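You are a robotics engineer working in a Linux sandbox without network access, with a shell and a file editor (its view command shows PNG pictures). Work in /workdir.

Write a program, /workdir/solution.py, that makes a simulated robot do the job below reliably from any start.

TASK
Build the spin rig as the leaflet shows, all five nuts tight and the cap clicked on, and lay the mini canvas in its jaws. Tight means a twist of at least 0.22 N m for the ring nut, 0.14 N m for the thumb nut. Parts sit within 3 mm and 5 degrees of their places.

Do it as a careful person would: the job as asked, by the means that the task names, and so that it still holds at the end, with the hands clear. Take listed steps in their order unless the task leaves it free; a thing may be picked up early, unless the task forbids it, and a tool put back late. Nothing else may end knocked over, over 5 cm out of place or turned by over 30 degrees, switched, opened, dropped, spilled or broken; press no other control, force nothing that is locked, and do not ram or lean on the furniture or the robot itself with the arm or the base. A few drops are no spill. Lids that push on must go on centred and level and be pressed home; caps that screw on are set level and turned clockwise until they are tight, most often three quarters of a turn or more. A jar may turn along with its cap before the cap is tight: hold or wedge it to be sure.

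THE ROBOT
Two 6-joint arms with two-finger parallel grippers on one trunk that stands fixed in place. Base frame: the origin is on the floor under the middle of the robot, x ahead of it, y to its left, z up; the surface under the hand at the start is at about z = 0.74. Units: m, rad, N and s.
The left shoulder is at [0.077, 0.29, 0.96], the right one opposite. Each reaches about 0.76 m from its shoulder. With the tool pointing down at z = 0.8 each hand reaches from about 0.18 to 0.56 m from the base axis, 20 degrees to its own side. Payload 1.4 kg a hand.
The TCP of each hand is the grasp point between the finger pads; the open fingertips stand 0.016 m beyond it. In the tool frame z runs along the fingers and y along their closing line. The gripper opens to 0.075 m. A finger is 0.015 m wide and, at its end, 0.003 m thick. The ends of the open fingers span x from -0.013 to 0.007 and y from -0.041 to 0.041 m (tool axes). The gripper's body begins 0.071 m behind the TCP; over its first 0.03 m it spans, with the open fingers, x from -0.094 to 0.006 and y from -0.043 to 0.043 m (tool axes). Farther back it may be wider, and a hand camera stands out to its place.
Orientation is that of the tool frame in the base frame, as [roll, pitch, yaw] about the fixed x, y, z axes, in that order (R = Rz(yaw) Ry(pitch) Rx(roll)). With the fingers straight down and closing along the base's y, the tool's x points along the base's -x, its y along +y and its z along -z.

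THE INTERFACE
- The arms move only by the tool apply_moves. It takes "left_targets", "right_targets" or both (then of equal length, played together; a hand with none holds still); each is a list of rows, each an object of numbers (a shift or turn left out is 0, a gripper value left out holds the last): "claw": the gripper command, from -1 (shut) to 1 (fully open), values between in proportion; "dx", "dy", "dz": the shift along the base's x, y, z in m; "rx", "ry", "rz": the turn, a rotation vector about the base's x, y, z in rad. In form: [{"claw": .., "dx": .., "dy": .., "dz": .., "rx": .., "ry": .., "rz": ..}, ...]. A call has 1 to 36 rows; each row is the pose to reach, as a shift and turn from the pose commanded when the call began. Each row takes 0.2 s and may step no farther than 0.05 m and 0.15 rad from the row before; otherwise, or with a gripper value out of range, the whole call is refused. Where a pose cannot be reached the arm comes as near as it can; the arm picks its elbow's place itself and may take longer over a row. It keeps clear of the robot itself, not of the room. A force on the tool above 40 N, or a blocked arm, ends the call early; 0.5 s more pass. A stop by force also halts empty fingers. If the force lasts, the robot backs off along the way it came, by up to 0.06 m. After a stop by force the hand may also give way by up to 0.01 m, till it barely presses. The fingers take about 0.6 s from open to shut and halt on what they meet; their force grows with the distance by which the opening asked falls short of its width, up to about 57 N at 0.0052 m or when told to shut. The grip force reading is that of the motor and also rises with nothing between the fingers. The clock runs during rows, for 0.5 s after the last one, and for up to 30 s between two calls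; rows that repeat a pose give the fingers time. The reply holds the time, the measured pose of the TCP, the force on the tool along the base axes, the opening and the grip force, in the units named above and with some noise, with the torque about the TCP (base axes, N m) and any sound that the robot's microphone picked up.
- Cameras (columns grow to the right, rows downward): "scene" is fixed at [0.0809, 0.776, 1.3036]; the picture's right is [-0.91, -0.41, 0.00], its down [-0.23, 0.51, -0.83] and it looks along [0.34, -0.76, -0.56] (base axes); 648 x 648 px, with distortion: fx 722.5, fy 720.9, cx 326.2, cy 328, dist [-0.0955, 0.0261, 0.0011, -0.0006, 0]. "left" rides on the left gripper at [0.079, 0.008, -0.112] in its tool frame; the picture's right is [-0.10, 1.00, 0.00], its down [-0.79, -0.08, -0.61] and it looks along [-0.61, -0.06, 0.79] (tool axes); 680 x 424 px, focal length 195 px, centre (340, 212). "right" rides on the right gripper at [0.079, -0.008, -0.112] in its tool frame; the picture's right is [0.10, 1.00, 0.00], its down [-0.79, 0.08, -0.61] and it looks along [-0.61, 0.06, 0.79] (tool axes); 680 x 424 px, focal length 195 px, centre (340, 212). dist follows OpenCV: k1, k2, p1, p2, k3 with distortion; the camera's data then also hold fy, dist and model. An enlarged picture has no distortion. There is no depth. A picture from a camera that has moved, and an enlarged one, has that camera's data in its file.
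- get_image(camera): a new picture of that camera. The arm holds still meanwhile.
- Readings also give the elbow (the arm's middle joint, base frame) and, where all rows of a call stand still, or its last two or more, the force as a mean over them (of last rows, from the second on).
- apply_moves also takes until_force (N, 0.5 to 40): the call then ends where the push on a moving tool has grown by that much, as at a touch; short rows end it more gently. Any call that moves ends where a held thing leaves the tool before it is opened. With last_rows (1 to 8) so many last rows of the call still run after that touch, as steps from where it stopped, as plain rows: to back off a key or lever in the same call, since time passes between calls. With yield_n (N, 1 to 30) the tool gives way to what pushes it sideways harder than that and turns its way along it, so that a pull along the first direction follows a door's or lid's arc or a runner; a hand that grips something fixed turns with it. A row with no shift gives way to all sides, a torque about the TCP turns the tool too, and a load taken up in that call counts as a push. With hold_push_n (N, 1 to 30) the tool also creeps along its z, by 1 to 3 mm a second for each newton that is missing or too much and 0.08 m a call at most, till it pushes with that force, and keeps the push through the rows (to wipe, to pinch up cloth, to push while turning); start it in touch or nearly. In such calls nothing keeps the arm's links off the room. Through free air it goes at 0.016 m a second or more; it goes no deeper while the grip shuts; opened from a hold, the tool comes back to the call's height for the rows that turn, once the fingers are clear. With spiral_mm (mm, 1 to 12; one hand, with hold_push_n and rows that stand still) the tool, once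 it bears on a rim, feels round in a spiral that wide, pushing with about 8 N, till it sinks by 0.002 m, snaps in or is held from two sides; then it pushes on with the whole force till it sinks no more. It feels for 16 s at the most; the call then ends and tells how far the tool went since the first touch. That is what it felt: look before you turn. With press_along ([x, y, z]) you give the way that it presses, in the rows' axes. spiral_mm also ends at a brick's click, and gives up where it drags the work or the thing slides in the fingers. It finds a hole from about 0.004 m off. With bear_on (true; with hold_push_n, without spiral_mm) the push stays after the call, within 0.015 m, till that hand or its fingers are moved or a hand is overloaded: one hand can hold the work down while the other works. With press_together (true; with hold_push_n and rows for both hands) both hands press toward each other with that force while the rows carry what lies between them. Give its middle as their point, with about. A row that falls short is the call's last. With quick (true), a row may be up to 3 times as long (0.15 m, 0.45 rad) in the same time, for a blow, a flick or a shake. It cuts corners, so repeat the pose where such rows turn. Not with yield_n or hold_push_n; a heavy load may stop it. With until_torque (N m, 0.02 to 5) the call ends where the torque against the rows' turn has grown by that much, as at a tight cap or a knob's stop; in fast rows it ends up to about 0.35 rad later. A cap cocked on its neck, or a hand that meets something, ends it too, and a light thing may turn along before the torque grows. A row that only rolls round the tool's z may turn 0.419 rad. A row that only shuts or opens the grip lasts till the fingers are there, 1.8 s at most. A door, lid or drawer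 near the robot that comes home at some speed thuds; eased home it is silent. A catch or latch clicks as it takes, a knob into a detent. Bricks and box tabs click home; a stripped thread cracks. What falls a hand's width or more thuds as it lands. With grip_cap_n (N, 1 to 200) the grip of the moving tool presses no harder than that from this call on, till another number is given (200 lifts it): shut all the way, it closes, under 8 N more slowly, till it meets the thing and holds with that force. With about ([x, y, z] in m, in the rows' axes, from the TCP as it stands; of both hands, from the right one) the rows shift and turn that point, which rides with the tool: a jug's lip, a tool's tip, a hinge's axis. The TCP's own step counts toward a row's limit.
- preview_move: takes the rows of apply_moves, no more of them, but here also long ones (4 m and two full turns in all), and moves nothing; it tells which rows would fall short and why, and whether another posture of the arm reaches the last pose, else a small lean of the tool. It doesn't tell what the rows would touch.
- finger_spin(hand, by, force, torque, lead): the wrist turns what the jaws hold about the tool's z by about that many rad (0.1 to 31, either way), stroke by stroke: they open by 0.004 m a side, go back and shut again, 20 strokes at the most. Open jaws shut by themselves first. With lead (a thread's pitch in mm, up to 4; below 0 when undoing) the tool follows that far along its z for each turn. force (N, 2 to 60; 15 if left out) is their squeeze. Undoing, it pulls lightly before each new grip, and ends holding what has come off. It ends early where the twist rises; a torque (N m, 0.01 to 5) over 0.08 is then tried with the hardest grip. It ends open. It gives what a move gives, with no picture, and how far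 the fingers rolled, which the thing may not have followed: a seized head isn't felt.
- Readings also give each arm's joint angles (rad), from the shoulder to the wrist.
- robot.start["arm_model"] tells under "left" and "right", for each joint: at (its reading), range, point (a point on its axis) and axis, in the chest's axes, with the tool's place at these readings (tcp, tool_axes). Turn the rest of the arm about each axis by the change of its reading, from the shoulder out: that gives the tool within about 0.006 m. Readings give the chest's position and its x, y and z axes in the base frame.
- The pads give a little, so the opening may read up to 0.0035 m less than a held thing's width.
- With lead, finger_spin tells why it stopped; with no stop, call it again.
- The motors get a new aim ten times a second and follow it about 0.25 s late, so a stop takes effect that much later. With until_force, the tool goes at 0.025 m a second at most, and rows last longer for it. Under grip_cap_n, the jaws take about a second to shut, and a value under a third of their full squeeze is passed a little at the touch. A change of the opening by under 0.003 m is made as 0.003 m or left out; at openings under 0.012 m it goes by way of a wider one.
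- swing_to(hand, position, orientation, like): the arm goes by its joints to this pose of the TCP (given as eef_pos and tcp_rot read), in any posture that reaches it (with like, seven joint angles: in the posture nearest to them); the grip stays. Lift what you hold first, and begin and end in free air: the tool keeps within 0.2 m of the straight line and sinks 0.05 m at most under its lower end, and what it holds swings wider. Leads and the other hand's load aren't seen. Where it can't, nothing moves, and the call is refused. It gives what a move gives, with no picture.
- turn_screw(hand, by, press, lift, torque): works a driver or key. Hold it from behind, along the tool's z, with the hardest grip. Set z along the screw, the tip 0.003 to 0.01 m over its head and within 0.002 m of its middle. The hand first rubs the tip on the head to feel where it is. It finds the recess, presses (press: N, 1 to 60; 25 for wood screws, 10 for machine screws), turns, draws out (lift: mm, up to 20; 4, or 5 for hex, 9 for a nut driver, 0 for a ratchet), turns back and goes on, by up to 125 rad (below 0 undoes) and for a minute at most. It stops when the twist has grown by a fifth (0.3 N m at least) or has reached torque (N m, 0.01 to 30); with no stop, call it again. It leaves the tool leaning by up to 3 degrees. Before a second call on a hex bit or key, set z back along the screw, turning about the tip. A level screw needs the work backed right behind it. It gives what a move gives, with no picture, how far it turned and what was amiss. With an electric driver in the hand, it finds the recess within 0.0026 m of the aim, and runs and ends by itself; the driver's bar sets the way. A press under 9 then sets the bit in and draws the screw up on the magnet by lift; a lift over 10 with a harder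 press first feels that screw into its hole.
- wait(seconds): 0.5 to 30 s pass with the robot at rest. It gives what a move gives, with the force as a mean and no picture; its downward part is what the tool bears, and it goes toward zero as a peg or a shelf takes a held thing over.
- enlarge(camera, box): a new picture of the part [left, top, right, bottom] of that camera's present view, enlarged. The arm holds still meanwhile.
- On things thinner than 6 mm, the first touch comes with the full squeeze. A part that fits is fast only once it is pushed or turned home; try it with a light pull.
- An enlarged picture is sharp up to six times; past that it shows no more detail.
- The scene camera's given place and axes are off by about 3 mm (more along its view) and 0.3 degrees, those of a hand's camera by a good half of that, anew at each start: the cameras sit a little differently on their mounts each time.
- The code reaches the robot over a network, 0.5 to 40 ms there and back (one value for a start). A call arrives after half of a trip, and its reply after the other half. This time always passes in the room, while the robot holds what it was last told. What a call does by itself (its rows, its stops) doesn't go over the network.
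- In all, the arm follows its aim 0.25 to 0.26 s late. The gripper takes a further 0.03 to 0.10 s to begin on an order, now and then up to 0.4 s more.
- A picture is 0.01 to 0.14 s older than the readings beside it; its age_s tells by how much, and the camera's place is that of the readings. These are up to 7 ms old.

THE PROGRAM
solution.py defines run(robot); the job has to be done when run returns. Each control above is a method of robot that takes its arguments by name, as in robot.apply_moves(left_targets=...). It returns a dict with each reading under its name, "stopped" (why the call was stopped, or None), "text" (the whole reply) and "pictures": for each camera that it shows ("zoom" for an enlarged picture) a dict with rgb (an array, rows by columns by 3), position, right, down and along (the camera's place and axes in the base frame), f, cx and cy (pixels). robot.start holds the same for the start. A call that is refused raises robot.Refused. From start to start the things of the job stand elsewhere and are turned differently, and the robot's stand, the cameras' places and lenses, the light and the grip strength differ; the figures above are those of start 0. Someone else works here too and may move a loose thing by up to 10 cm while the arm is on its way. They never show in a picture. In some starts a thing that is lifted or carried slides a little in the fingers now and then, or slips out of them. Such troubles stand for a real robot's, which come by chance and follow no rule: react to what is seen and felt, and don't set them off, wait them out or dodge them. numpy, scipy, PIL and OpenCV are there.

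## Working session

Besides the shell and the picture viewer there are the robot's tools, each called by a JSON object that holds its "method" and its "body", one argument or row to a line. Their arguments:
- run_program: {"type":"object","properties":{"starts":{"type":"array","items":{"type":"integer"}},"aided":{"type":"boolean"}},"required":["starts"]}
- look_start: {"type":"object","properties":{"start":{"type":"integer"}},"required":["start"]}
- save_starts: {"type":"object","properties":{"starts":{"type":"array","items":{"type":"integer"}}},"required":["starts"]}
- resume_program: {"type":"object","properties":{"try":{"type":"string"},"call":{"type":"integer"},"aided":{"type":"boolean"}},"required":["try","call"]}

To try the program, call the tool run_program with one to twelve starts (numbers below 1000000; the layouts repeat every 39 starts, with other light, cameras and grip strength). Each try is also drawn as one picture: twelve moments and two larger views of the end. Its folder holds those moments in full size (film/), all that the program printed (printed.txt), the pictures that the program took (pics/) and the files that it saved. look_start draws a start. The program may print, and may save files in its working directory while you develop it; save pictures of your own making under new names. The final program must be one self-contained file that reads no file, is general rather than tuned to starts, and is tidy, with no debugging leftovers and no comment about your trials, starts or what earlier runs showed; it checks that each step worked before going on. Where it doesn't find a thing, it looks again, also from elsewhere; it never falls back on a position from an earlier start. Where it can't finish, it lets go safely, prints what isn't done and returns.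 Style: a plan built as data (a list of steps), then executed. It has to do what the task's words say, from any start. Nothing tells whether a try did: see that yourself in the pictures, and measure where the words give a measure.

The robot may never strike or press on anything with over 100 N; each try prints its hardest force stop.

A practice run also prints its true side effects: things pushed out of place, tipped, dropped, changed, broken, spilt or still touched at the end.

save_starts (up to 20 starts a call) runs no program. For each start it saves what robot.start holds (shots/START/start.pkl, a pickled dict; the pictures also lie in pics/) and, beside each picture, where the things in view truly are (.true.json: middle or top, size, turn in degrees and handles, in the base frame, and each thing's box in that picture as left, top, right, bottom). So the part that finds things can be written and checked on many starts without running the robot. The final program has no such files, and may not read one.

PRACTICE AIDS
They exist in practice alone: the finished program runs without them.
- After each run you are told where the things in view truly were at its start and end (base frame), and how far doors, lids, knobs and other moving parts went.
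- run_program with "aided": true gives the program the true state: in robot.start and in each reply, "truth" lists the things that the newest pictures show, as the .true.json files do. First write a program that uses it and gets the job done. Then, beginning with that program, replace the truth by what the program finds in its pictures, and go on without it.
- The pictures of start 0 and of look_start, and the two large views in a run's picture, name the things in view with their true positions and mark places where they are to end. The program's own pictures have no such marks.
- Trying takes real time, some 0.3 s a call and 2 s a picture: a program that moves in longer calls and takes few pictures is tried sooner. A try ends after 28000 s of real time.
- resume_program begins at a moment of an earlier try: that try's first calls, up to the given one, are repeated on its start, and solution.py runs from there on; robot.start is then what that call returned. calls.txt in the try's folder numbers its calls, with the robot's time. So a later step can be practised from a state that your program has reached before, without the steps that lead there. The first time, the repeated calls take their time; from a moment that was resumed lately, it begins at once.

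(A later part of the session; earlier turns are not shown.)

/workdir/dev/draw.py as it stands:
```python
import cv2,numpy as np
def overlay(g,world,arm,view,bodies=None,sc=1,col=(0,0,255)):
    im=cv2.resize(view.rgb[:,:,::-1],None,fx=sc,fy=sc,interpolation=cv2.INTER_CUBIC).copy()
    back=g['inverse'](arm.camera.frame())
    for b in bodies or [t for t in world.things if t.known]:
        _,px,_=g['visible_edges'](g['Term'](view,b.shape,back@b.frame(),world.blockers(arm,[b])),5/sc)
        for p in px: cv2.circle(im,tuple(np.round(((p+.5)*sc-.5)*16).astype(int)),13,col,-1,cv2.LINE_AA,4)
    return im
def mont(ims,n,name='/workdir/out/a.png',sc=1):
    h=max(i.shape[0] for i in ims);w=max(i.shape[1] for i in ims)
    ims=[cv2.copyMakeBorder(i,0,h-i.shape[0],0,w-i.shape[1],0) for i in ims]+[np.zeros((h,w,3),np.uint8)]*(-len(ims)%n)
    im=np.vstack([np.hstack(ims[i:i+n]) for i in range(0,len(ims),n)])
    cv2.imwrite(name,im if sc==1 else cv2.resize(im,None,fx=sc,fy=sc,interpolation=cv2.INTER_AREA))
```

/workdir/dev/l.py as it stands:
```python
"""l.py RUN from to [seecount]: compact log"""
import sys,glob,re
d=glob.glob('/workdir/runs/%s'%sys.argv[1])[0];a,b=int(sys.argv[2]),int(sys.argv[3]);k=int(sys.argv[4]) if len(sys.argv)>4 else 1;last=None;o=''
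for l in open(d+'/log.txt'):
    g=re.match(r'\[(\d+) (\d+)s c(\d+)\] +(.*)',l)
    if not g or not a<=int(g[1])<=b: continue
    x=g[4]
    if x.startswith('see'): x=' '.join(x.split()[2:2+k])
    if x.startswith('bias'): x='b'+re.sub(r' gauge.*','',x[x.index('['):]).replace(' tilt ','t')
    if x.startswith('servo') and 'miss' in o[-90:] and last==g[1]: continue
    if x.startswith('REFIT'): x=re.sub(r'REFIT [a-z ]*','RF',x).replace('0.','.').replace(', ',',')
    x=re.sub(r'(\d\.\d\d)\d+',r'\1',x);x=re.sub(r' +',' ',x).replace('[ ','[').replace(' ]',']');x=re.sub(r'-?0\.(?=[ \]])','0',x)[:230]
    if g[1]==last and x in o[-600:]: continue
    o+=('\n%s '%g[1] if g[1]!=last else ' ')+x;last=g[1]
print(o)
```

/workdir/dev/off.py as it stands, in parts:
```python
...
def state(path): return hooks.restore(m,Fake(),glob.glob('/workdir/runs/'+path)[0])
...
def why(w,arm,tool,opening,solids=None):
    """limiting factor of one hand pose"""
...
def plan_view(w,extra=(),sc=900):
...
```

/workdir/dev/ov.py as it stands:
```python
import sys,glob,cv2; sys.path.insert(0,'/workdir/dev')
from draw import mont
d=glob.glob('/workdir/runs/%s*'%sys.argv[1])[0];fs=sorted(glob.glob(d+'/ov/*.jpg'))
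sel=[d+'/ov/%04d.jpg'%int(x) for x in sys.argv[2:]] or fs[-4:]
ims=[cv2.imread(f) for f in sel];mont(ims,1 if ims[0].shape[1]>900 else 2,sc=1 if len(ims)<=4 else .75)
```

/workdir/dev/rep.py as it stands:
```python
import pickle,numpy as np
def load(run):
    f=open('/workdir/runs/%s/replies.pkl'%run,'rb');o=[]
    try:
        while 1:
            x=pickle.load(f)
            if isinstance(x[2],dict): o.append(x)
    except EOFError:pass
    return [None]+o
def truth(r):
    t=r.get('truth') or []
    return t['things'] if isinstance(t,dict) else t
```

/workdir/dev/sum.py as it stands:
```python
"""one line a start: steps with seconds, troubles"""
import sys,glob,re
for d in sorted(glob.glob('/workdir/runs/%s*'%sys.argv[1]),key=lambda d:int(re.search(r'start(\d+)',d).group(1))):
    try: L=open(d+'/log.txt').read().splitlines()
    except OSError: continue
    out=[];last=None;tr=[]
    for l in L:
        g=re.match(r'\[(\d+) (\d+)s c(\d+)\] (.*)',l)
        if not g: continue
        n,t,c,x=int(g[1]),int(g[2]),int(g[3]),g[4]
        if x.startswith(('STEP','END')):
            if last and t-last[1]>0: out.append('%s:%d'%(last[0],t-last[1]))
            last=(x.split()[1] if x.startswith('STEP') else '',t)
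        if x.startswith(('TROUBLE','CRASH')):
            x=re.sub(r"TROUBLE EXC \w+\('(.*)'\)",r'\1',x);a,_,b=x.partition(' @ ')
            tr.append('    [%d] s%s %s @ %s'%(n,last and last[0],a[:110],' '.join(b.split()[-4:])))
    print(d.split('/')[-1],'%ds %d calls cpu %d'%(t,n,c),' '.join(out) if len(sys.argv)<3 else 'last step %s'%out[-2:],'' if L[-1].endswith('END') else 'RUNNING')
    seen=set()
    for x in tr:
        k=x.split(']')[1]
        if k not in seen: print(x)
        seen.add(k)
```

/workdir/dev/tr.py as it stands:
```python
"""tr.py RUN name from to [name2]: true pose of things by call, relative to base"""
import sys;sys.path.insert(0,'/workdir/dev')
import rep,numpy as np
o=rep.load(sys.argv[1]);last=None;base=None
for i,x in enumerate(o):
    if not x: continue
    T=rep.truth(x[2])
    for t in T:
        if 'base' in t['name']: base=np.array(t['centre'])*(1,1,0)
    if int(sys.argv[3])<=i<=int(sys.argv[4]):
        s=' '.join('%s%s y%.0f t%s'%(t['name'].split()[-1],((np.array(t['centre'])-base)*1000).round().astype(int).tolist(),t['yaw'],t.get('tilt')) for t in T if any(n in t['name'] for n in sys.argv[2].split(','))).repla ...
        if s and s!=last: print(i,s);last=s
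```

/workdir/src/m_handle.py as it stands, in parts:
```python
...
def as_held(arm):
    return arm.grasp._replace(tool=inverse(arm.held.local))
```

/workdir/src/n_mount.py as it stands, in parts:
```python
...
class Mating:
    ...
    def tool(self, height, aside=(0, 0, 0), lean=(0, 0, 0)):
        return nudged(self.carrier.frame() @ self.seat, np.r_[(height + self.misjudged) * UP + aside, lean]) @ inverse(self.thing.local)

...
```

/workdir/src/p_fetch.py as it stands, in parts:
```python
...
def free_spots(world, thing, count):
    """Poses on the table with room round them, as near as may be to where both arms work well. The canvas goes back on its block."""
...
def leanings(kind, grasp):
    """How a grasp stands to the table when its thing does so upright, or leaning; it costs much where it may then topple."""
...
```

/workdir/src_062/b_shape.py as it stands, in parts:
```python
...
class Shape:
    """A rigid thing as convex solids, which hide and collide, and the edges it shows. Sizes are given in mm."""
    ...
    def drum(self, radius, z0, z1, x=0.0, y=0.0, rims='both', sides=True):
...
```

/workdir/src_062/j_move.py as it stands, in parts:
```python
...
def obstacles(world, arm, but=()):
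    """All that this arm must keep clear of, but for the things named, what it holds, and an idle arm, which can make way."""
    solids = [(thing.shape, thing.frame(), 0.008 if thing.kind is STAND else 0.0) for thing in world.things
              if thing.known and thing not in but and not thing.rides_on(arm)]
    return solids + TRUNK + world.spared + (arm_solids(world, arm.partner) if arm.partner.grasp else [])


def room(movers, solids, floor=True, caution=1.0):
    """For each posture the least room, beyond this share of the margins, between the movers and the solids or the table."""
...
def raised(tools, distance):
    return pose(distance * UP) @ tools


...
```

```bash
cd /workdir; awk 'NR%8==0' /tmp/guard.txt; python dev/sum.py 063 short | cut -c1-250; for s in 57 60 62 63 73; do echo == $s; c=$(grep -h "overlook" runs/063_start$s/log.txt | head -1 | sed 's/^\[\([0-9]*\).*/\1/'); python dev/l.py 063_start$s $c $((c+24)) 1 | cut -c1-150 | grep -v "^$" | head -18; done
```

```text
5 57:1 59:0 60:0 61:0 62:0 63:1 69:0 73:0 1749
9 57:4 59:0 60:3 61:3 62:3 63:4 69:3 73:3 1869
13 57:6 59:3 60:5 61:5 62:5 63:6 69:5 73:6 1824
17 57:7 59:5 60:9 61:7 62:7 63:7 69:7 73:9 1823
21 57:9 59:7 60:10 61:9 62:10 63:10 69:9 73:10 1849
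25 57:10 59:7 60:12 61:10 62:11 63:10 69:11E 73:10 1708
29 57:12 59:9 60:14 61:11 62:13 63:11 69:11E 73:11 1694
33 57:14 59:10 60:15 61:13 62:14 63:13 69:11E 73:14 1703
37 57:16 59:10 60:17 61:15 62:15 63:15 69:11E 73:15 1704
41 57:17 59:11 60:18E 61:15 62:16 63:16 69:11E 73:15 1549
45 57:17 59:12 60:18E 61:15 62:17 63:17 69:11E 73:16 1543
49 57:17 59:13 60:18E 61:15 62:18E 63:18E 69:11E 73:16 1267
063_start57 1145s 762 calls cpu 206 last step ['16:77', '17:317'] 
    [675] s17 the canvas is not on the rig @ lay_in:51 leave:178 check_seat:32
    [675] s17 the canvas cannot be brought to its seat @ lay_in:43 fetch:185
    [762] s17 CRASH EXC TimeUp() @ go_before:226 notice_changes:214 picture:223 g:20
063_start59 912s 604 calls cpu 195 last step ['14:42', '15:12'] 
    [604] s15 CRASH EXC TimeUp() @ follow:191 send:163 call:142 g:20
063_start60 764s 553 calls cpu 163 last step ['17:71', '18:14'] 
063_start61 918s 616 calls cpu 164 last step ['14:42', '15:152'] 
    [595] s15 the rig was not where it had been @ pass_below:123 obs2:67 observe:62 watch_rig:63
    [616] s15 CRASH EXC TimeUp() @ follow:191 send:163 call:142 g:20
063_start62 905s 619 calls cpu 175 last step ['17:64', '18:12'] 
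    [490] s15 the jaw cannot be fitted as it is held @ slip_on:15 best_mating:193
063_start63 861s 614 calls cpu 149 last step ['17:54', '18:11'] 
063_start69 433s 287 calls cpu 120 last step ['9:67', '11:17'] 
    [278] s9 the rig was not where it had been @ pass_below:123 obs2:67 observe:62 watch_rig:63
    [280] s9 the lower bar cannot be fitted as it is held @ slip_on:15 best_mating:193
    [280] s9 there is no place to set the lower bar down @ free_hands:126 set_down:111 best_landing:104
    [283] s10 there is no place to set the lower bar down @ stand_back:55 free_hands:126 set_down:111 best_landing:104
    [283] s10 there is no place to set the lower bar down @ free_hands:126 set_down:111 best_landing:104
063_start73 928s 647 calls cpu 186 last step ['16:91', '17:45'] 
    [647] s17 CRASH EXC TimeUp() @ watch_rig:47 close_up:27 picture:223 g:20
== 57
654 bar:0.92/151:1.9 overlook 0.89
656 bar:0.74/54:2.4
657 canvas:0.99/295:0.4 miss [-1. 2.7 23.1 0.7 -0.4 1.5] b[0.5 -0.1 0.5]t5
659 canvas:0.97/296:0.8 miss [1.4 1.9 12.5 -0.1 0.2 0.7] b[0.9 0 -0.1]t5
661 canvas:0.97/296:0.3 miss [-0.1 1.1 13.8 -0.2 0.2 0.1] b[0.5 -0.8 0.2]t5
662 sank 7.4 [-0.7 0.8 6.1 0 0.3 0.1]
663 canvas:0.99/296:0.3 miss [-1. 0.4 6.1 0 0.2 0.2] b[0.8 -0.4 0.5]t5
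664 sank -2.0 [-0.8 0.2 -0.6 0 -0.2 -0.1]
665 canvas:1.00/295:0.3 miss [-1. 0.4 -0.6 -0.2 -0.2 -0.1] b[0.7 -0.5 -0.1]t5
669 canvas:0.73/305:0.8 kept canvas [0.73, 0.86, 0.79, 0.72] [0.6 0.3 0.1 0.1 -0.2 0] peer [421.3 108.1] right 158 379 218
673 bar:0.42/146:1.2
675 TROUBLE EXC Dropped('the canvas is not on the rig') @ lay_in:51 leave:178 check_seat:32 direct inf 0.0 TROUBLE EXC NoRoom('the canvas cannot be br
678 bar:0.42/97:0.7
== 60
538 bar:0.86/137:0.6 overlook 0.89
540 bar:0.86/78:5.0
541 canvas:0.90/240:1.1 miss [-0.2 -1.7 25.1 0.1 -0.7 -0.3] b[0.9 -1.8 1.3]t2
543 canvas:0.92/240:0.3 miss [0 -0.1 13.7 0.1 0.4 -0.1] b[0.1 -1.3 1.1]t2
544 sank 7.4 [-0.4 0.1 6.5 0 0.3 0]
545 canvas:0.91/240:0.4 miss [-0.5 0.2 6.5 -0.1 0.4 0] b[0.5 -1.2 0.9]t2
546 sank -2.0 [0.8 0 0.8 -0.1 -0.7 0]
547 canvas:0.86/240:0.1 miss [1.5 0.8 0.4 -1.2 0 0] b[0.7 -1.4 1.1]t2
551 canvas:0.96/255:1.1 kept canvas [0.96] [0 0 0 0 0 0] SITS canvas [0 0 0 0 0 0] STEP 18 stand back
553 COST {'enlarge': array([196. , 119.6, 0]), 'swing_to': array([2. , 1.5, 1.6]), 'apply_moves': array([312. , 1781.4, 761.9]), 'get_image': array([4
== 62
600 bar:0.83/138:3.1 overlook 0.85
602 bar:0.81/68:2.2
603 canvas:1.00/246:0.2 miss [1.2 0.3 22.4 0.6 -1.5 -1.] b[-0.6 0.2 0.4]t6
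605 canvas:1.00/246:0.9 miss [-2.1 -0.6 13.6 0.2 -0.5 -0.5] b[-0.6 0.4 0.7]t6
607 canvas:1.00/246:0.4 miss [-2.7 -0.2 13.8 0 0.2 -0.1] b[-0.1 -0.2 0.8]t6
609 canvas:1.00/246:0.2 miss [0.6 -0.2 14.4 -0.2 -0.3 0.1] b[0 0.7 1.4]t6
610 sank 7.4 [1.1 0.2 5.2 0.6 -0.4 0.1]
611 canvas:1.00/190:0.5 miss [1.4 0.1 5. 0.8 -0.4 0.1] b[-0.3 0 1.]t7
612 sank -2.0 [-2.8 0.2 0.5 -0.2 0.1 -0.5]
613 canvas:1.00/246:0.1 miss [-2.4 0.8 0.2 -0.7 0 -0.5] b[-0.3 0.2 1.4]t6
617 canvas:0.95/255:1.3 kept canvas [0.96] [0 0 0 0 0 0] SITS canvas [0 0 0 0 0 0] STEP 18 stand back
619 COST {'enlarge': array([213. , 140.2, 0]), 'swing_to': array([2. , 1.7, 1.7]), 'apply_moves': array([358. , 2227.7, 903.1]), 'get_image': array([4
== 63
591 bar:0.93/135:1.5 overlook 0.86
593 bar:0.74/78:1.9
594 canvas:1.00/241:0.5 miss [-5.5 4.7 23.2 1. -0.1 -0.4] b[-0.5 -0.2 0.6]t11
596 canvas:1.00/240:0.5 miss [-1.8 1.9 12.8 0.6 -0.2 -0.5] b[0.1 -0.2 0.3]t10
598 canvas:1.00/241:0.5 miss [-1.5 1.6 13.6 0.3 -0.1 -0.4] b[-0.6 -0.6 0.1]t10
600 canvas:1.00/241:0.3 miss [-2.2 0.2 12.8 0.6 -0.1 -0.4] b[-0.2 -0.7 0.2]t10
602 canvas:1.00/241:0.6 miss [-0.6 0.6 11.9 0.3 -0.2 -0.6] b[0.2 -0.4 -0.6]t10
604 canvas:1.00/241:0.2 miss [-1.3 0.5 13.5 0.2 -0.2 -0.6] b[-0.4 -0.6 0]t10
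605 sank 7.4 [-3.7 0.3 5.6 0 0.4 -0.4]
606 canvas:1.00/241:0.2 miss [-3.3 0.6 5.6 -0.2 0.8 -0.4] b[0.2 -0.8 0.2]t10
607 sank -2.0 [-0.9 -0.5 0.3 -0.4 0.5 0.3]
608 canvas:1.00/241:0.3 miss [-0.9 -0.2 0.2 -0.3 0.2 0.3] b[-0.2 -0.6 -0.1]t10
612 canvas:0.97/249:2.2 RF[.97] [. -.1 . -.1 -. -.] SITS canvas [0 0 0 0 0 0] STEP 18 stand back
614 COST {'enlarge': array([216. , 120.1, 0]), 'swing_to': array([2. , 1.9, 1.7]), 'apply_moves': array([355. , 2322.9, 859.5]), 'get_image': array([4
== 73
635 bar:0.87/127:2.6 overlook 0.89
637 bar:0.92/66:1.6
638 canvas:1.00/184:1.5 miss [2.8 -0.5 20.6 0.4 -0.6 -0.6] b[0.9 -1.6 0.5]t6
640 canvas:1.00/184:0.7 miss [3.3 -0.1 13.2 0.3 0.1 0.2] b[0.6 -1.3 0]t6
642 canvas:1.00/184:0.5 miss [2.8 -0.3 15.7 -0.1 -0.2 0.1] b[1. -1.5 0.5]t6
644 canvas:1.00/184:0.2 miss [1. -0.1 13.1 0.1 0.5 0] b[1.1 -1.3 0]t6
645 sank 7.4 [-0.2 -0.1 7. 0 0.2 0]
646 canvas:1.00/184:0.2 miss [-0.5 -0.2 6.9 0.3 -0.2 0] b[0.9 -1.3 -0.2]t6
647 sank -2.0 [-0.4 -0.4 -0.2 -0.1 -0.1 -0.3] CRASH EXC TimeUp() @ execute:153 <lambda>:153 acc2:38 accomplish:139 lay_in:46 sink:140 pass_below:123 o
```

```bash
cd /workdir; python dev/l.py 063_start69 236 284 3 | cut -c1-210 | head -50; python dev/tr.py 063_start69 'lower,hub,base' 262 280 | cut -c1-200 | tail -12; ls runs/063_start69/ov | tail -12 | tr '\n' ' '
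```

```text
236 hub:0.89/310:0.4 base:0.97/118:0.5 SITS hub [0.1 -0.1 0 0.2 -0.1 -0.1] STEP 8 make room for rotor STEP 9 slip on (lower bar) direct 1.57 0.0 approach lower bar left cost 1.58 36
240 base:0.92/183:1.3 bar:0.96/254:1.0 bar:0.91/191:0.8
241 bar:0.96/367:0.2
244 bar:0.95/364:0.6 servo [-0.5 -0.1 0.1] tilt 0.2
246 bar:0.97/346:0.1 servo [0.2 0.6 -0.8] tilt 0.3
247 shut 28.8 of 30.0
249 bar:0.95/314:0.4 in hand [0.4 0.3 1.1 0.1 0.3 -0.4] place cost 0.21
252 jaw:0.93/94:4.4 base:0.99/88:2.8 nut:0.97/73:2.3
253 bar:0.96/424:0.2 base:1.00/61:0.3 hub:0.83/48:0.7 miss [-2. -0.4 47.1 1. -0.2 -0.2] b[0.2 0.3 -0.5]t2
255 bar:0.96/422:0.1 base:1.00/62:1.5 hub:0.85/47:1.4 miss [-1.4 0.2 40.9 0.2 -0.1 -0.3] b[0.9 1. -0.6]t1
257 bar:0.96/425:0.0 base:1.00/61:0.2 hub:0.74/50:0.1 miss [1.4 -3. 40.9 -0.2 -0.3 -0.2] b[0.7 0 -0.7]t0
259 bar:0.95/421:0.1 base:1.00/62:0.6 hub:0.90/42:0.4 miss [0.3 0.2 38.2 0.2 0.1 0] b[0.7 0.2 -0.4]t1
261 bar:0.95/418:0.1 base:1.00/62:0.9 hub:0.79/48:0.8 miss [-1.8 1.8 37.8 0.5 0.4 -0.1] b[0.7 0.6 -0.7]t1
263 bar:0.95/421:0.0 base:1.00/62:0.4 hub:0.89/44:0.4 miss [-0.1 -0.5 40.8 0 0.1 0] b[0.2 0.4 -0.8]t1
264 sank 33.4 [-1. 0.5 32.4 0.2 0.2 0.1]
265 bar:0.95/419:0.1 base:0.96/74:0.6 hub:0.86/43:0.5 miss [-0.9 0.1 32.6 0.1 0.1 0] b[0.4 0.1 -1.]t1
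266 sank 26.4 [-1. 0 28.7 0.1 0 0]
267 bar:0.95/417:0.1 base:0.95/87:0.3 hub:0.78/41:0.3 miss [-1. -0.2 29.1 0 -0.1 0] b[0.3 -0.1 -0.5]t1
268 swept [-0.5 0.7 24.3 0.4 0.2 0.2]
269 sank 26.4 [0.1 -0.4 27.4 0 -0.2 0]
270 bar:0.59/386:1.0 base:0.89/94:1.1 hub:0.95/19:0.9 kept lower bar [0.95] [-1.3 -0.2 -1.9 -0.1 -2.7 0.3] miss [0.2 -0.5 29. -2.5 0.2 -0.1] b[-0.4 -0.8 -0.6]t2
271 swept [-3.9 5.9 22.1 1.5 0.9 0.2]
272 sank 26.4 [-1. 0.4 25.6 0.2 0.3 0.1]
273 bar:0.10/384:0.3 base:0.74/105:0.9 hub:0.29/70:1.0 RIG? 0 0.56
274 bar:0.14/361:0.2 base:0.16/121:18.2 hub:0.18/74:17.7 RIG? 1 0.16
275 scan -21.0 0.57
276 bar:0.10/319:0.2 base:0.21/127:23.2 hub:0.25/100:23.0 RIG? 2 0.23
277 bar:0.14/312:0.2 base:0.11/137:31.6 hub:0.24/105:30.3 RIG? 3 0.16
278 NEAR base True [-1. -0.5] [1. 0.7] TROUBLE EXC Trouble('the rig was not where it had been') @ slip_on:18 sink:139 pass_below:123 obs2:67 observe:62 watch_rig:63
280 bar:0.28/321:0.0 RF[.28,.42,.32,.87,.45,.57,.35,.56,.28,.5] [-5.6 .1 -24.2 1.9 -28.5 -.5] place cost inf TROUBLE EXC NoRoom('the lower bar cannot be fitted as it is held') @ slip_on:15 best_mating:193 TROUB
281 bar:0.86/158:0.1
282 bar:0.86/158:0.1
283 bar:0.86/158:0.0 FAILED slip on (lower bar) STEP 10 stand back TROUBLE EXC NoRoom('there is no place to set the lower bar down') @ stand_back:55 free_hands:126 set_down:111 best_landing:104 FAILED stand bac
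262 base[0,0,786] y-19 t0 hub[0,-1,806] y74 t0 bar[0,-1,849] y-105 t1
264 base[0,0,786] y-19 t0 hub[0,-1,806] y74 t0 bar[-1,0,841] y-105 t1
266 base[0,0,786] y-19 t0 hub[0,-1,806] y74 t0 bar[-1,0,837] y-106 t1
268 base[0,0,786] y-19 t0 hub[0,1,805] y76 t0 bar[0,2,833] y-105 t2
269 base[0,0,786] y-19 t0 hub[0,1,806] y76 t0 bar[1,1,837] y-106 t2
271 base[0,0,786] y-19 t0 hub[0,1,806] y75 t0 bar[0,13,853] y-103 t27
272 base[0,0,786] y-19 t0 hub[0,1,806] y75 t0 bar[3,8,857] y-104 t28
279 base[0,0,786] y-19 t0 hub[0,1,806] y75 t0 bar[2,9,892] y-104 t28
0263.jpg 0265.jpg 0267.jpg 0270.jpg 0273.jpg 0274.jpg 0276.jpg 0277.jpg 0280.jpg 0281.jpg 0282.jpg 0283.jpg 
```

```bash
cd /workdir; sed -n 1,36p src/l_grasp.py; sed -n 49,136p src/l_grasp.py; cat dev/off.py | head -40; ls runs/063_start69/state_2[78]*
```

```text
# ---------------------------------------------------------------- choosing grasps

PAD_POINT = 0.011
FAIR_COST, BEARABLE_COST = 2.5, 4.0
PITCHES = (0, 10, -10, 20, -20, 30, -30, 38, 44, 48, 51)
DIPS = np.array([0, 4, 8, 12, 17]) * DEG
Choice = namedtuple('Choice', 'cost arm grasp index', defaults=[0])


class Grasp(namedtuple('Grasp', 'tool width force cost dip', defaults=[0.0])):
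    """The pose of the tool on a part. Fingers that cannot come in level dip against it, and tilt it by as much when they shut."""

    @property
    def hover(self):
        """How far above its seat the part is let go, for the fingertips to stay free."""
        return max(1.5 * MM - carry(self.tool, FINGERTIP)[:, 2].min(), 0)


def pinches(width, tip, x=0.0, azimuths=(0,), force=40, cost=0.0, pitches=PITCHES, pitch_cost=0.7):
    """Grasps from above, this many mm wide, with the fingertips reaching down to tip mm over the part's foot."""
    grasps = []
    for azimuth, pitch in itertools.product(azimuths, np.multiply(pitches, DEG)):
        height = tip * MM + 0.005 * np.cos(pitch) + 0.0055 * abs(np.sin(pitch))
        tool = backed(hand_pose((x * MM, 0, height), azimuth * DEG, pitch), PAD_POINT)
        grasps.append(Grasp(tool, width * MM, force, cost + pitch_cost * abs(pitch + 4 * DEG)))
    return grasps


def bar_pinches(places):
    return [grasp for x in places for grasp in pinches(30, 2, x, (0, 180), 55, x / 150)]


def washer_pinches(width):
    return pinches(width, -2) + pinches(width, 1, cost=0.3)


GRASPS = {
    CANVAS: corner_grips(),
    WASHER: washer_pinches(32), CAGE: washer_pinches(32), WIDE_WASHER: washer_pinches(40),
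    BUSH: pinches(14, 20), SLEEVE: pinches(46, 14, force=30), HUB: pinches(21.2, 20),
    LOWER_BAR: bar_pinches((24, 55)), UPPER_BAR: bar_pinches((33, 58)),
    RING_NUT: pinches(36, 2.5), THUMB_NUT: pinches(19.6, 2.5), CAP: pinches(18, 2.0, force=55, pitch_cost=2.5),
    JAW: pinches(22, 11, -21, [180]) + pinches(21.5, 11, -20.75, (90, -90), cost=0.4) + pinches(22, 11, -21, cost=0.7),
}


def righting_grasps(kind, width, x, z):
    """Grasps of a fallen part at one of its points, across the axis about which it fell. The best come from toward its top."""
    grasps = []
    for frame in kind.fallen:
        point, heading = carry(frame, (x * MM, 0, z * MM)), np.arctan2(frame[1, 2], frame[0, 2]) / DEG
        for grasp in pinches(width, max(point[2] / MM - 7, 1.5), 0, (heading, heading + 180)):
            tool = inverse(frame) @ pose(point * (1, 1, 0)) @ grasp.tool
            pitch = wrap(np.arctan2(-tool[2, 0], -tool[2, 2]) - 10 * DEG, np.pi if kind in REVERSIBLE else 2 * np.pi)
            grasps.append(grasp._replace(tool=tool, cost=4 * max(abs(pitch) - 45 * DEG, 0)))
    return grasps


RIGHTING_GRASPS = {kind: righting_grasps(kind, *place) for kind, *place in (
    (BUSH, 14, 0, 19), (SLEEVE, 46, 0, 17), (HUB, 21.2, 0, 26), (RING_NUT, 36, 0, 6), (THUMB_NUT, 19.6, 0, 5.5), (CAP, 18, 0, 5),
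    (JAW, 21.7, -20.75, 19))}


def grasps_of(thing):
    return RIGHTING_GRASPS.get(thing.kind, []) if thing.has_fallen() else GRASPS[thing.kind]


def spins(kind):
    """The turns about its axis after which a thing offers the same grasps."""
    step = 15 * DEG if kind is HUB or not kind.period else kind.period
    return np.array([upright(0, 0, 0, yaw) for yaw in np.arange(0, 2 * np.pi - 0.01, step)])


def strain(arm, joints):
    """How awkward postures are; infinite where they cannot be taken."""
    leeway = arm.leeway(joints)
    cost = 0.03 / (np.maximum(leeway, 0) + 0.02) + 0.5 * np.maximum(1.0 - joints[..., 2], 0) + 0.04 * joints[..., 5] ** 2
    return np.where(leeway > 0.03, cost, np.inf)


def rate(arm, stations, opening, solids):
    """The cost of taking the hand to each of many poses; stations holds them and the poses on the way there."""
    joints = arm.joints_for(stations)
    costs, least = strain(arm, joints).max(axis=0), np.full(joints.shape[1], AMPLE)
    for cameras in stations[:3] @ arm.camera.local:
        sight_lines = np.linspace(stations[0, :, :3, 3], cameras[:, :3, 3], 12)
        costs[PLATFORM.distance(sight_lines.reshape(-1, 3)).reshape(12, -1).min(axis=0) < 0.008] += BEARABLE_COST
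    for postures in joints:
        open_to = np.isfinite(costs) & (least > 0)
        if open_to.any():
            least[open_to] = np.minimum(least[open_to], hand_room(arm, postures[open_to], opening, solids))
    return np.where(least > 0, costs + 0.002 / (np.abs(least) + 0.002), np.inf)


def rate_grasps(arm, frames, grasps, solids, lift, hovering=False):
    """For each grasp and each pose of a thing, the cost of holding it there and of lifting it this far."""
    costs = np.full((len(grasps), len(frames)), np.inf)
    for width in {grasp.width for grasp in grasps}:
        rows = [i for i, grasp in enumerate(grasps) if grasp.width == width]
        tools = np.vstack([raised(frames @ grasps[i].tool, hovering * grasps[i].hover) for i in rows])
        stations = np.array([tools, backed(tools, STANDOFF / 2), backed(tools, STANDOFF), raised(tools, lift)])
        costs[rows] = rate(arm, stations, width + 2 * FINGER_GAP, solids).reshape(len(rows), -1)
    return costs


def hidden_from(world, thing, eyes):
    """From which of these places a bar or the canvas hides the middle of a thing."""
    back = pose(-thing.middle())
    blockers = [(other.shape, back @ other.frame(), 0.002) for other in world.things
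                if other.known and other is not thing and other.kind in BARS + (CANVAS,)]
    return ~unhidden(carry(back, eyes.reshape(-1, 3)), blockers).reshape(eyes.shape[:-1])


def rate_picks(world, arm, thing, grasps):
    """For each grasp of a thing where it lies the least cost, and the grasp turned as it has to be for that."""
    turns = spins(thing.kind)
    costs = rate_grasps(arm, thing.frame() @ turns, grasps, obstacles(world, arm), STANDOFF if thing.kind.large else 0.015)
    tools = thing.frame() @ turns[None] @ np.array([grasp.tool for grasp in grasps])[:, None]
    costs += 0.12 * np.minimum(np.abs(arm.joints_for(backed(tools, STANDOFF)) - arm.joints()).max(axis=2), 1.5)
    costs += BEARABLE_COST * hidden_from(world, thing, (backed(tools, STANDOFF / 2) @ arm.camera.local)[..., :3, 3])
    return [Choice(row.min() + grasp.cost, arm, grasp._replace(tool=turns[row.argmin()] @ grasp.tool))
            for grasp, row in zip(grasps, costs)]


"""offline: restore a checkpoint without a robot"""
import sys,glob; sys.path.insert(0,'/workdir/dev')
import hooks,lib
m=hooks.module();globals().update({k:v for k,v in m.__dict__.items() if not k.startswith('__')})
m.LOG=print
class Fake: n=0
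def state(path): return hooks.restore(m,Fake(),glob.glob('/workdir/runs/'+path)[0])
def pic(path): return View.of(lib.loadpic(glob.glob('/workdir/runs/'+path)[0]))
def why(w,arm,tool,opening,solids=None):
    """limiting factor of one hand pose"""
    q=arm.joints_for(tool)[None];o=[]
    if arm.leeway(q)[0]<.03: mo=q[0]-arm.errors[OFFSET];return 'j%d'%(1+np.minimum(mo-JOINT_LOW,JOINT_HIGH-mo).argmin())
    names={id(k.shape):k.name for k in KIT+FURNITURE};solids=solids or obstacles(w,arm)
    for n,mv in zip('fore wrist palm cam fing root fing root'.split(),hand_movers(link_frames(arm.side,q),arm.tool_at(q),opening)):
        if room([mv],TRUNK[1:])[0]<=0: o.append(n+'-floor')
        o+=[n+'-'+names.get(id(s[0]),'robot') for s in solids if room([mv],[s],False)[0]<=0]
    return o[0] if o else ('ok' if hand_room(arm,q,opening,solids)[0]>0 else 'read-trunk')
def plan_view(w,extra=(),sc=900):
    im=np.full((int(.85*sc),int(1.3*sc),3),255,np.uint8)
    def dots(P,c):
        for p in P: cv2.circle(im,(int((.7-p[1])*sc),int((.9-p[0])*sc)),1,c,-1)
    dots(PLATFORM.skin(.02),(160,160,160))
    for i,t in enumerate(w.things):
        if t.known: dots(carry(t.frame(),t.shape.skin(.012 if t.kind is STAND else .004)),{'yellow':(0,180,220),'blue':(220,60,0),'red':(0,0,220),'dark':(40,40,40),'white':(200,200,150)}.get(t.kind.colour,(130,130,130)))
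    for shape,fr in extra: dots(carry(fr,shape.skin(.012)),(0,160,0))
    return im
runs/063_start69/state_278.pkl
runs/063_start69/state_280.pkl
runs/063_start69/state_281.pkl
runs/063_start69/state_282.pkl
runs/063_start69/state_283.pkl
```

```bash
cd /workdir; cat > /tmp/t.py <<'E'
import sys; sys.path.insert(0,'/workdir/dev')
from off import *
import collections
w,i=state('063_start69/state_283.pkl')
arm=[a for a in w.arms if a.held][0];t=arm.held
print(arm.side,'grasp',arm.grasp.tool[:3,3]*1000,np.degrees(np.arctan2(arm.grasp.tool[0,2],-arm.grasp.tool[2,2])),'now',as_held(arm).tool[:3,3]*1000,np.degrees(np.arctan2(as_held(arm).tool[0,2],-as_held(arm).tool[2,2])),as_held(arm).tool[:3,0])
sp=free_spots(w,t,8);print(sp[:,0,:2,3])
for g in list(leanings(t.kind,as_held(arm)))[:1]:
    c=collections.Counter()
    for f in sp.reshape(-1,4,4):
        r=room([Mover(t.shape,f[None],.006,0)],obstacles(w,arm,[t]+[o for o in w.things if o.fitted]),False)[0]
        c[(r>.004,why(w,arm,raised(f@g.tool,g.hover),.042))]+=1
    print(c)
im=plan_view(w,[(Shape().drum(5,0,1),f) for f in sp[:,0]]);cv2.imwrite('/workdir/out/b.png',im[:, 150:-100])
E
python /tmp/t.py; python dev/ov.py 063_start69 270 273
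```

```text
left grasp [58.8 -0.  18.9] -20.00000000000001 now [51.7  0.5 23.2] 10.782395129566774 [ 1.  -0.   0.2]
[[ 0.4 -0.3]
 [ 0.4 -0.4]
 [ 0.5 -0.3]
 [ 0.4 -0.4]]
Counter({(np.False_, 'j3'): 22, (np.True_, 'j3'): 14, (np.False_, 'j6'): 7, (np.True_, 'j6'): 5})
```

View /workdir/out/a.png

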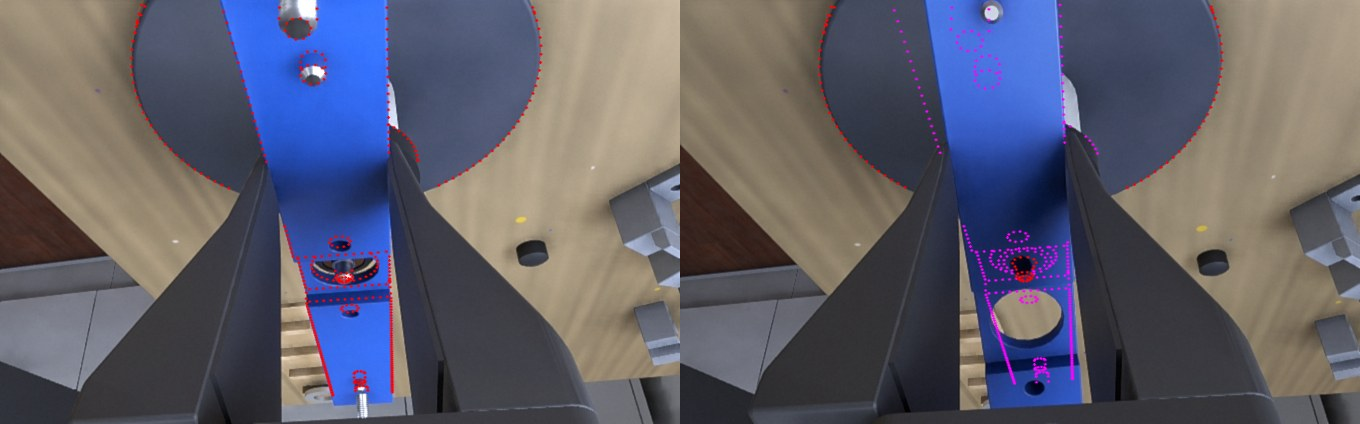

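```bash
cd /workdir; python dev/l.py 063_start61 562 616 4 | cut -c1-200 | head -44; python dev/tr.py 063_start61 'jaw,hub' 588 597 | cut -c1-220 | tail -5; python dev/l.py 063_start62 480 494 1 | cut -c1-200
```

```text
562 jaw:0.88/235:0.5 bar:0.77/256:1.7 bar:0.27/217:1.7 base:0.69/48:2.9 RIG? 0 0.54
563 jaw:0.87/236:0.5 bar:0.89/265:4.1 bar:0.83/194:4.0 base:0.94/47:3.9 miss [-2.6 -0.6 5.4 -6.3 -4.5 1.8] b[-2.1 -0.7 1.5]t9
565 jaw:0.90/243:0.1 bar:0.93/265:1.5 bar:0.88/245:1.6 base:0.94/32:1.0 miss [-2.8 -0.4 12.5 -1.5 -1. 1.8] b[-2. -0.2 1.5]t1
567 jaw:0.87/239:0.1 bar:0.95/267:0.8 bar:0.89/228:0.9 base:0.94/31:0.4 miss [-1.8 -0.7 10.5 -0.3 0.4 2.4] b[-2.6 -0.5 1.5]t1
569 jaw:0.89/244:0.3 bar:0.98/265:1.0 bar:0.86/254:0.9 base:0.97/32:1.0 miss [-1. -0.9 11.1 -0.1 -0.3 2.2] b[-3.6 -0.5 2.4]t0
570 sank 12.4 [0.5 -1.2 11.5 -0.2 -0.1 -0.2]
571 jaw:0.89/244:0.2 bar:0.95/266:0.4 bar:0.87/257:0.3 base:0.90/31:0.9 miss [-2. -1.1 11.6 -0.2 0 1.4] b[-4.4 0.4 2.3]t0
572 sank 7.0 [0.1 -1.4 7.2 0 -0.2 -0.3]
573 jaw:0.91/234:0.2 bar:0.93/269:0.1 bar:0.89/210:0.1 base:0.89/35:0.5 miss [-2. -1. 7.2 0.1 0.1 0.9] b[-3.8 0.1 3.]t1
574 sank 0.4 [3.1 0.8 2.4 0.2 -0.7 -0.5]
575 jaw:0.90/230:0.1 bar:0.95/259:0.8 bar:0.88/209:0.8 base:0.95/37:0.5 miss [-1.4 0.5 6.6 3. -0.5 2.6] b[-3.9 0.6 2.4]t1
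576 swept [-21.1 -2.5 -1.6 2. 1.2 1.1]
577 sank 0.4 [-14.1 -3.6 -7.2 0.8 -2.1 0.5]
578 jaw:0.90/230:0.1 bar:0.37/225:0.8 bar:0.32/187:0.8 base:0.15/54:0.8 RIG? 0 0.35
579 jaw:0.89/199:0.1 bar:0.36/239:8.0 bar:0.48/212:8.1 base:0.86/56:7.2 RIG? 1 0.41
580 scan 8.0 40.29
581 jaw:0.89/231:0.2 bar:0.25/249:9.2 bar:0.33/206:9.3 base:0.82/57:8.4 RIG? 2 0.28
582 jaw:0.89/253:0.2 bar:0.50/133:40.2 bar:0.21/117:40.2 base:0.21/56:44.1 RIG? 3 0.37
583 NEAR base False [0 0] [1. 0.7]
584 peer [412.8 103.8] right 91 385 219
588 bar:0.21/205:1.5 board:0.63/243:1.7 bar:0.05/96:1.5 hub:0.57/14:1.6
590 peer [412.8 103.8] right 91 166 97
593 board:0.52/323:2.1 bar:0.80/255:1.5 bar:0.77/128:1.5 jaw:0.32/124:38.4
595 TROUBLE EXC Trouble('the rig was not where it had been') @ slip_on:18 sink:139 pass_below:123 obs2:67 observe:62 watch_rig:63
596 jaw:0.91/355:1.5 place cost 0.29
599 bar:0.91/243:1.1 bar:0.95/193:1.2 base:0.82/44:1.3 jaw:0.84/249:1.5
600 jaw:0.93/247:0.4 bar:0.93/260:0.7 bar:0.91/274:0.9 base:0.91/23:0.4 miss [-1.7 -1.3 25.9 -1. -0.3 -0.3] b[-1.4 -0.6 2.9]t0
602 jaw:0.92/242:0.2 bar:0.94/268:0.4 bar:0.90/263:0.5 base:0.77/26:0.2 miss [-1.5 -0.5 21.3 -0.1 -0.1 0.2] b[-1.7 0.2 2.2]t0
604 jaw:0.92/242:0.1 bar:0.94/269:0.2 bar:0.88/263:0.4 base:0.84/25:0.4 miss [-0.9 -0.9 20.8 0.2 0.2 0] b[-2. -0.3 2.7]t1
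606 jaw:0.91/242:0.1 bar:0.96/269:0.4 bar:0.87/259:0.5 base:0.81/26:0.4 miss [0.5 -0.8 19.6 0 0 -0.2] b[-1.7 -0.2 2.5]t1
607 sank 12.4 [1.9 0.9 15. 0.6 -0.4 -0.1]
608 jaw:0.93/242:0.1 bar:0.94/266:0.6 bar:0.86/254:0.6 base:0.85/27:0.3 miss [0.7 0.1 17.5 1.8 0.5 0.9] b[-1.3 -0.6 2.1]t1
609 swept [-1.9 -4.7 10.1 -0.8 1.1 0.3]
610 sank 12.4 [-1.6 0.1 11.4 -0.1 0.3 0.3]
611 jaw:0.89/232:0.0 bar:0.94/271:1.1 bar:0.90/216:1.2 base:0.82/34:0.6 miss [-1.3 -0.2 8.6 -1.6 -0.6 0.3] b[-1.5 -0.2 2.6]t1
612 sank 0.4 [-0.2 -0.4 1.9 -0.4 -0.1 0]
613 jaw:0.83/232:0.2 bar:0.92/262:0.6 bar:0.88/185:0.6 base:0.75/40:0.8 miss [-1.7 -0.6 1.6 -0.3 -0.2 0.8] b[-1.7 0.5 2.6]t0
614 sank -2.0 [-0.9 -0.4 1. 0.1 0 0.1]
615 jaw:0.88/232:0.1 bar:0.95/265:1.0 bar:0.90/186:1.0 base:0.85/39:0.7 miss [-1.6 -0.8 1.8 0.1 -0.1 0.9] b[-1.3 0.7 2.6]t1
616 CRASH EXC TimeUp() @ execute:153 <lambda>:153 acc2:38 accomplish:139 slip_on:19 leave:175 release:168 let_go:181 glide:141 follow2:61 follow:191 send:163 call:142 g:20 END
588 hub[0,0,805] y112 t0 jaw[37,-84,824] y-66 t0 jaw[203,-376,760] y36 t0 jaw[-85,-36,824] y-156 t0 jaw[-83,-24,930] y-108 t60
591 hub[0,0,805] y112 t0 jaw[37,-84,824] y-66 t0 jaw[203,-376,760] y36 t0 jaw[-85,-36,824] y-156 t0 jaw[-18,-104,918] y69 t66
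592 hub[0,0,805] y112 t0 jaw[37,-84,824] y-66 t0 jaw[203,-376,760] y36 t0 jaw[-85,-36,824] y-156 t0 jaw[56,-165,820] y6 t96
597 hub[0,0,805] y112 t0 jaw[37,-84,824] y-66 t0 jaw[203,-376,760] y36 t0 jaw[-85,-36,824] y-156 t0 jaw[-38,83,883] y114 t2

481 jaw:0.88/331:0.4 servo [1.2 -1.3 1.4] tilt 0.4
483 jaw:0.85/316:0.5 servo [0.5 -1.8 1.3] tilt 0.4
485 jaw:0.94/315:1.8 servo [0.2 -1.2 1.8] tilt 0.1
487 jaw:0.87/314:0.4 servo [-0.1 -0.9 0.8] tilt 0.1
488 shut 21.2 of 22.0
490 jaw:0.91/302:0.5 in hand [-0.6 0.3 0.5 0.4 0.2 0.7] place cost inf TROUBLE EXC NoRoom('the jaw cannot be fitted as it is held') @ slip_on:15 best_mating:193
491 jaw:0.86/305:0.1 set down [500 225. 740] 0.18 2.43e-14
494 bar:0.91/185:2.6
```

```bash
cd /workdir; sed -n '5,8p' runs/063_start60/calls.txt | cut -c1-400; ls runs/063_start60/pics | sed -n '10,14p'; cat runs/063_start60/pics/$(ls runs/063_start60/pics | grep json | sed -n 12p) | head -c 600; echo; du -sh runs; df -h /workdir | tail -1; cat dev/rt.py; for s in 060 ; do :; done; grep -h COST runs/062_start{52,53,65,72,77}/log.txt runs/063_start{60,62,63}/log.txt | cut -c1-220
```

```text
5 5.9 s get_image
6 10.0 s apply_moves
7 10.1 s get_image
8 12.7 s apply_moves
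002_zoom.png
006_left.json
006_left.png
008_left.json
008_left.png
{"position": [0.3469, -0.2303, 1.0431], "right": [-0.9752, -0.2187, -0.0354], "down": [-0.1908, 0.7483, 0.6353], "along": [-0.1125, 0.6263, -0.7714], "f": 195.1, "cx": 340.0, "cy": 212.0, "age_s": 0.04}
20G	runs
/dev/vda        252G   22G   61G  27% /
import sys,glob,re,os,time
for d in sorted(glob.glob('/workdir/runs/%s*'%sys.argv[1])):
    o=[];last=None
    for l in open(d+'/log.txt'):
        g=re.match(r'\[(\d+) (\d+)s c(\d+)\] STEP (\d+)',l)
        if g:
            t=os.path.getmtime(d+'/state_%s.pkl'%g[1])
            if last and int(g[2])>last[1]+5: o.append('%s:%.1f'%(last[0],(t-last[2])/(int(g[2])-last[1])))
            if not last: t0=t
            last=(g[4],int(g[2]),t)
    print(d[-10:],time.strftime('%H:%M',time.gmtime(t0)),time.strftime('%H:%M',time.gmtime(os.path.getmtime(d+'/log.txt'))),' '.join(o))
[1347 1852s c237] COST {'enlarge': array([413. , 247.5,   0. ]), 'swing_to': array([ 9. , 40.1,  8.2]), 'apply_moves': array([ 866. , 7044. , 1843.8]), 'get_image': array([59. , 36.4,  0. ])}
[1364 1902s c221] COST {'enlarge': array([429. , 253.6,   0. ]), 'swing_to': array([12. , 53.7, 10.7]), 'apply_moves': array([ 860. , 7824.5, 1891.2]), 'get_image': array([63. , 41.4,  0. ])}
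[1390 1893s c223] COST {'enlarge': array([420. , 253.5,   0. ]), 'swing_to': array([ 9. , 50.2,  6.4]), 'apply_moves': array([ 901. , 8394.9, 1886.5]), 'get_image': array([60. , 38.4,  0. ])}
[1326 1834s c214] COST {'enlarge': array([419. , 239.9,   0. ]), 'swing_to': array([10. , 57.2, 10.1]), 'apply_moves': array([ 837. , 7550.6, 1824.1]), 'get_image': array([60. , 38.4,  0. ])}
[1494 2041s c241] COST {'enlarge': array([482. , 350.4,   0. ]), 'swing_to': array([15. , 46. , 11.5]), 'apply_moves': array([ 928. , 7962.6, 2029.4]), 'get_image': array([69. , 46.4,  0. ])}
[553 764s c163] COST {'enlarge': array([196. , 119.6,   0. ]), 'swing_to': array([2. , 1.5, 1.6]), 'apply_moves': array([ 312. , 1781.4,  761.9]), 'get_image': array([43. , 27.9,  0. ])}
[619 905s c175] COST {'enlarge': array([213. , 140.2,   0. ]), 'swing_to': array([2. , 1.7, 1.7]), 'apply_moves': array([ 358. , 2227.7,  903.1]), 'get_image': array([46. , 26.7,  0. ])}
[614 861s c149] COST {'enlarge': array([216. , 120.1,   0. ]), 'swing_to': array([2. , 1.9, 1.7]), 'apply_moves': array([ 355. , 2322.9,  859.5]), 'get_image': array([41., 24.,  0.])}
```

```bash
cd /workdir; for r in 054 058 059_start1 062_start5 063_start6; do python dev/rt.py $r 2>/dev/null | cut -c1-230 | head -3; done
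```

```text
058_start2 09:10 09:14 0:1.9 1:1.5
058_start3 09:10 09:16 0:1.5 1:1.8
59_start10 09:22 11:33 0:3.1 2:1.7 3:1.8 4:2.6 5:2.3 6:1.8 7:5.3 9:1.7 10:5.0 11:2.1 12:5.6 13:2.5 14:1.5 15:1.6 16:4.1 17:2.4 18:2.9 19:3.6 20:3.2 21:1.2
59_start11 09:22 10:05 0:3.5 2:1.8 3:2.3 4:2.2 5:3.0 6:2.1 7:6.1 8:1.8 9:1.9 10:4.8 11:3.3 12:1.1
59_start12 09:22 11:11 0:6.7 2:1.7 3:2.3 4:2.0 5:2.7 6:2.3 7:5.5 9:2.9 10:6.5 11:3.9 12:5.1 13:2.1 14:2.2 15:2.1 16:2.6 17:1.9 18:3.3 19:3.2 20:3.2 21:3.1 22:2.0
62_start52 12:58 15:10 0:8.3 2:1.5 3:1.7 4:2.0 5:1.8 6:1.8 7:3.6 9:1.6 10:4.5 11:4.2 12:6.7 13:3.1 14:2.2 15:2.3 16:2.9 17:3.6 18:4.4 19:5.8 20:4.4 21:4.7 22:3.7
62_start53 12:57 15:22 0:7.7 2:1.6 3:1.9 4:1.9 5:2.1 6:1.7 7:3.3 9:2.9 10:5.0 11:6.0 12:6.9 13:3.0 14:3.9 15:2.2 16:2.4 17:2.9 18:5.4 19:5.8 20:5.7 21:5.3 22:3.4
62_start55 12:57 13:44 0:5.6 2:1.6 3:2.3 4:1.6 5:2.4 6:1.7 7:2.8 9:3.0 10:2.5 11:4.3 12:7.5
63_start60 16:13 16:51 0:6.4 2:1.3 3:1.7 4:2.2 5:2.6 6:2.1 7:3.1 9:2.4 10:4.9 11:3.0 12:3.1 13:3.4 14:3.9 15:2.6 16:3.3 17:3.4
63_start61 16:13 17:03 0:3.1 2:1.3 3:1.7 4:2.0 5:2.7 6:2.0 7:4.6 8:1.6 9:3.1 10:4.7 11:4.1 12:2.5 13:2.3 14:2.8
63_start62 16:13 16:59 0:5.8 2:1.5 3:1.9 4:2.2 5:3.1 6:2.1 7:4.0 9:1.7 10:3.6 11:3.3 12:3.3 13:4.3 14:3.0 15:3.1 16:4.3 17:2.8
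```

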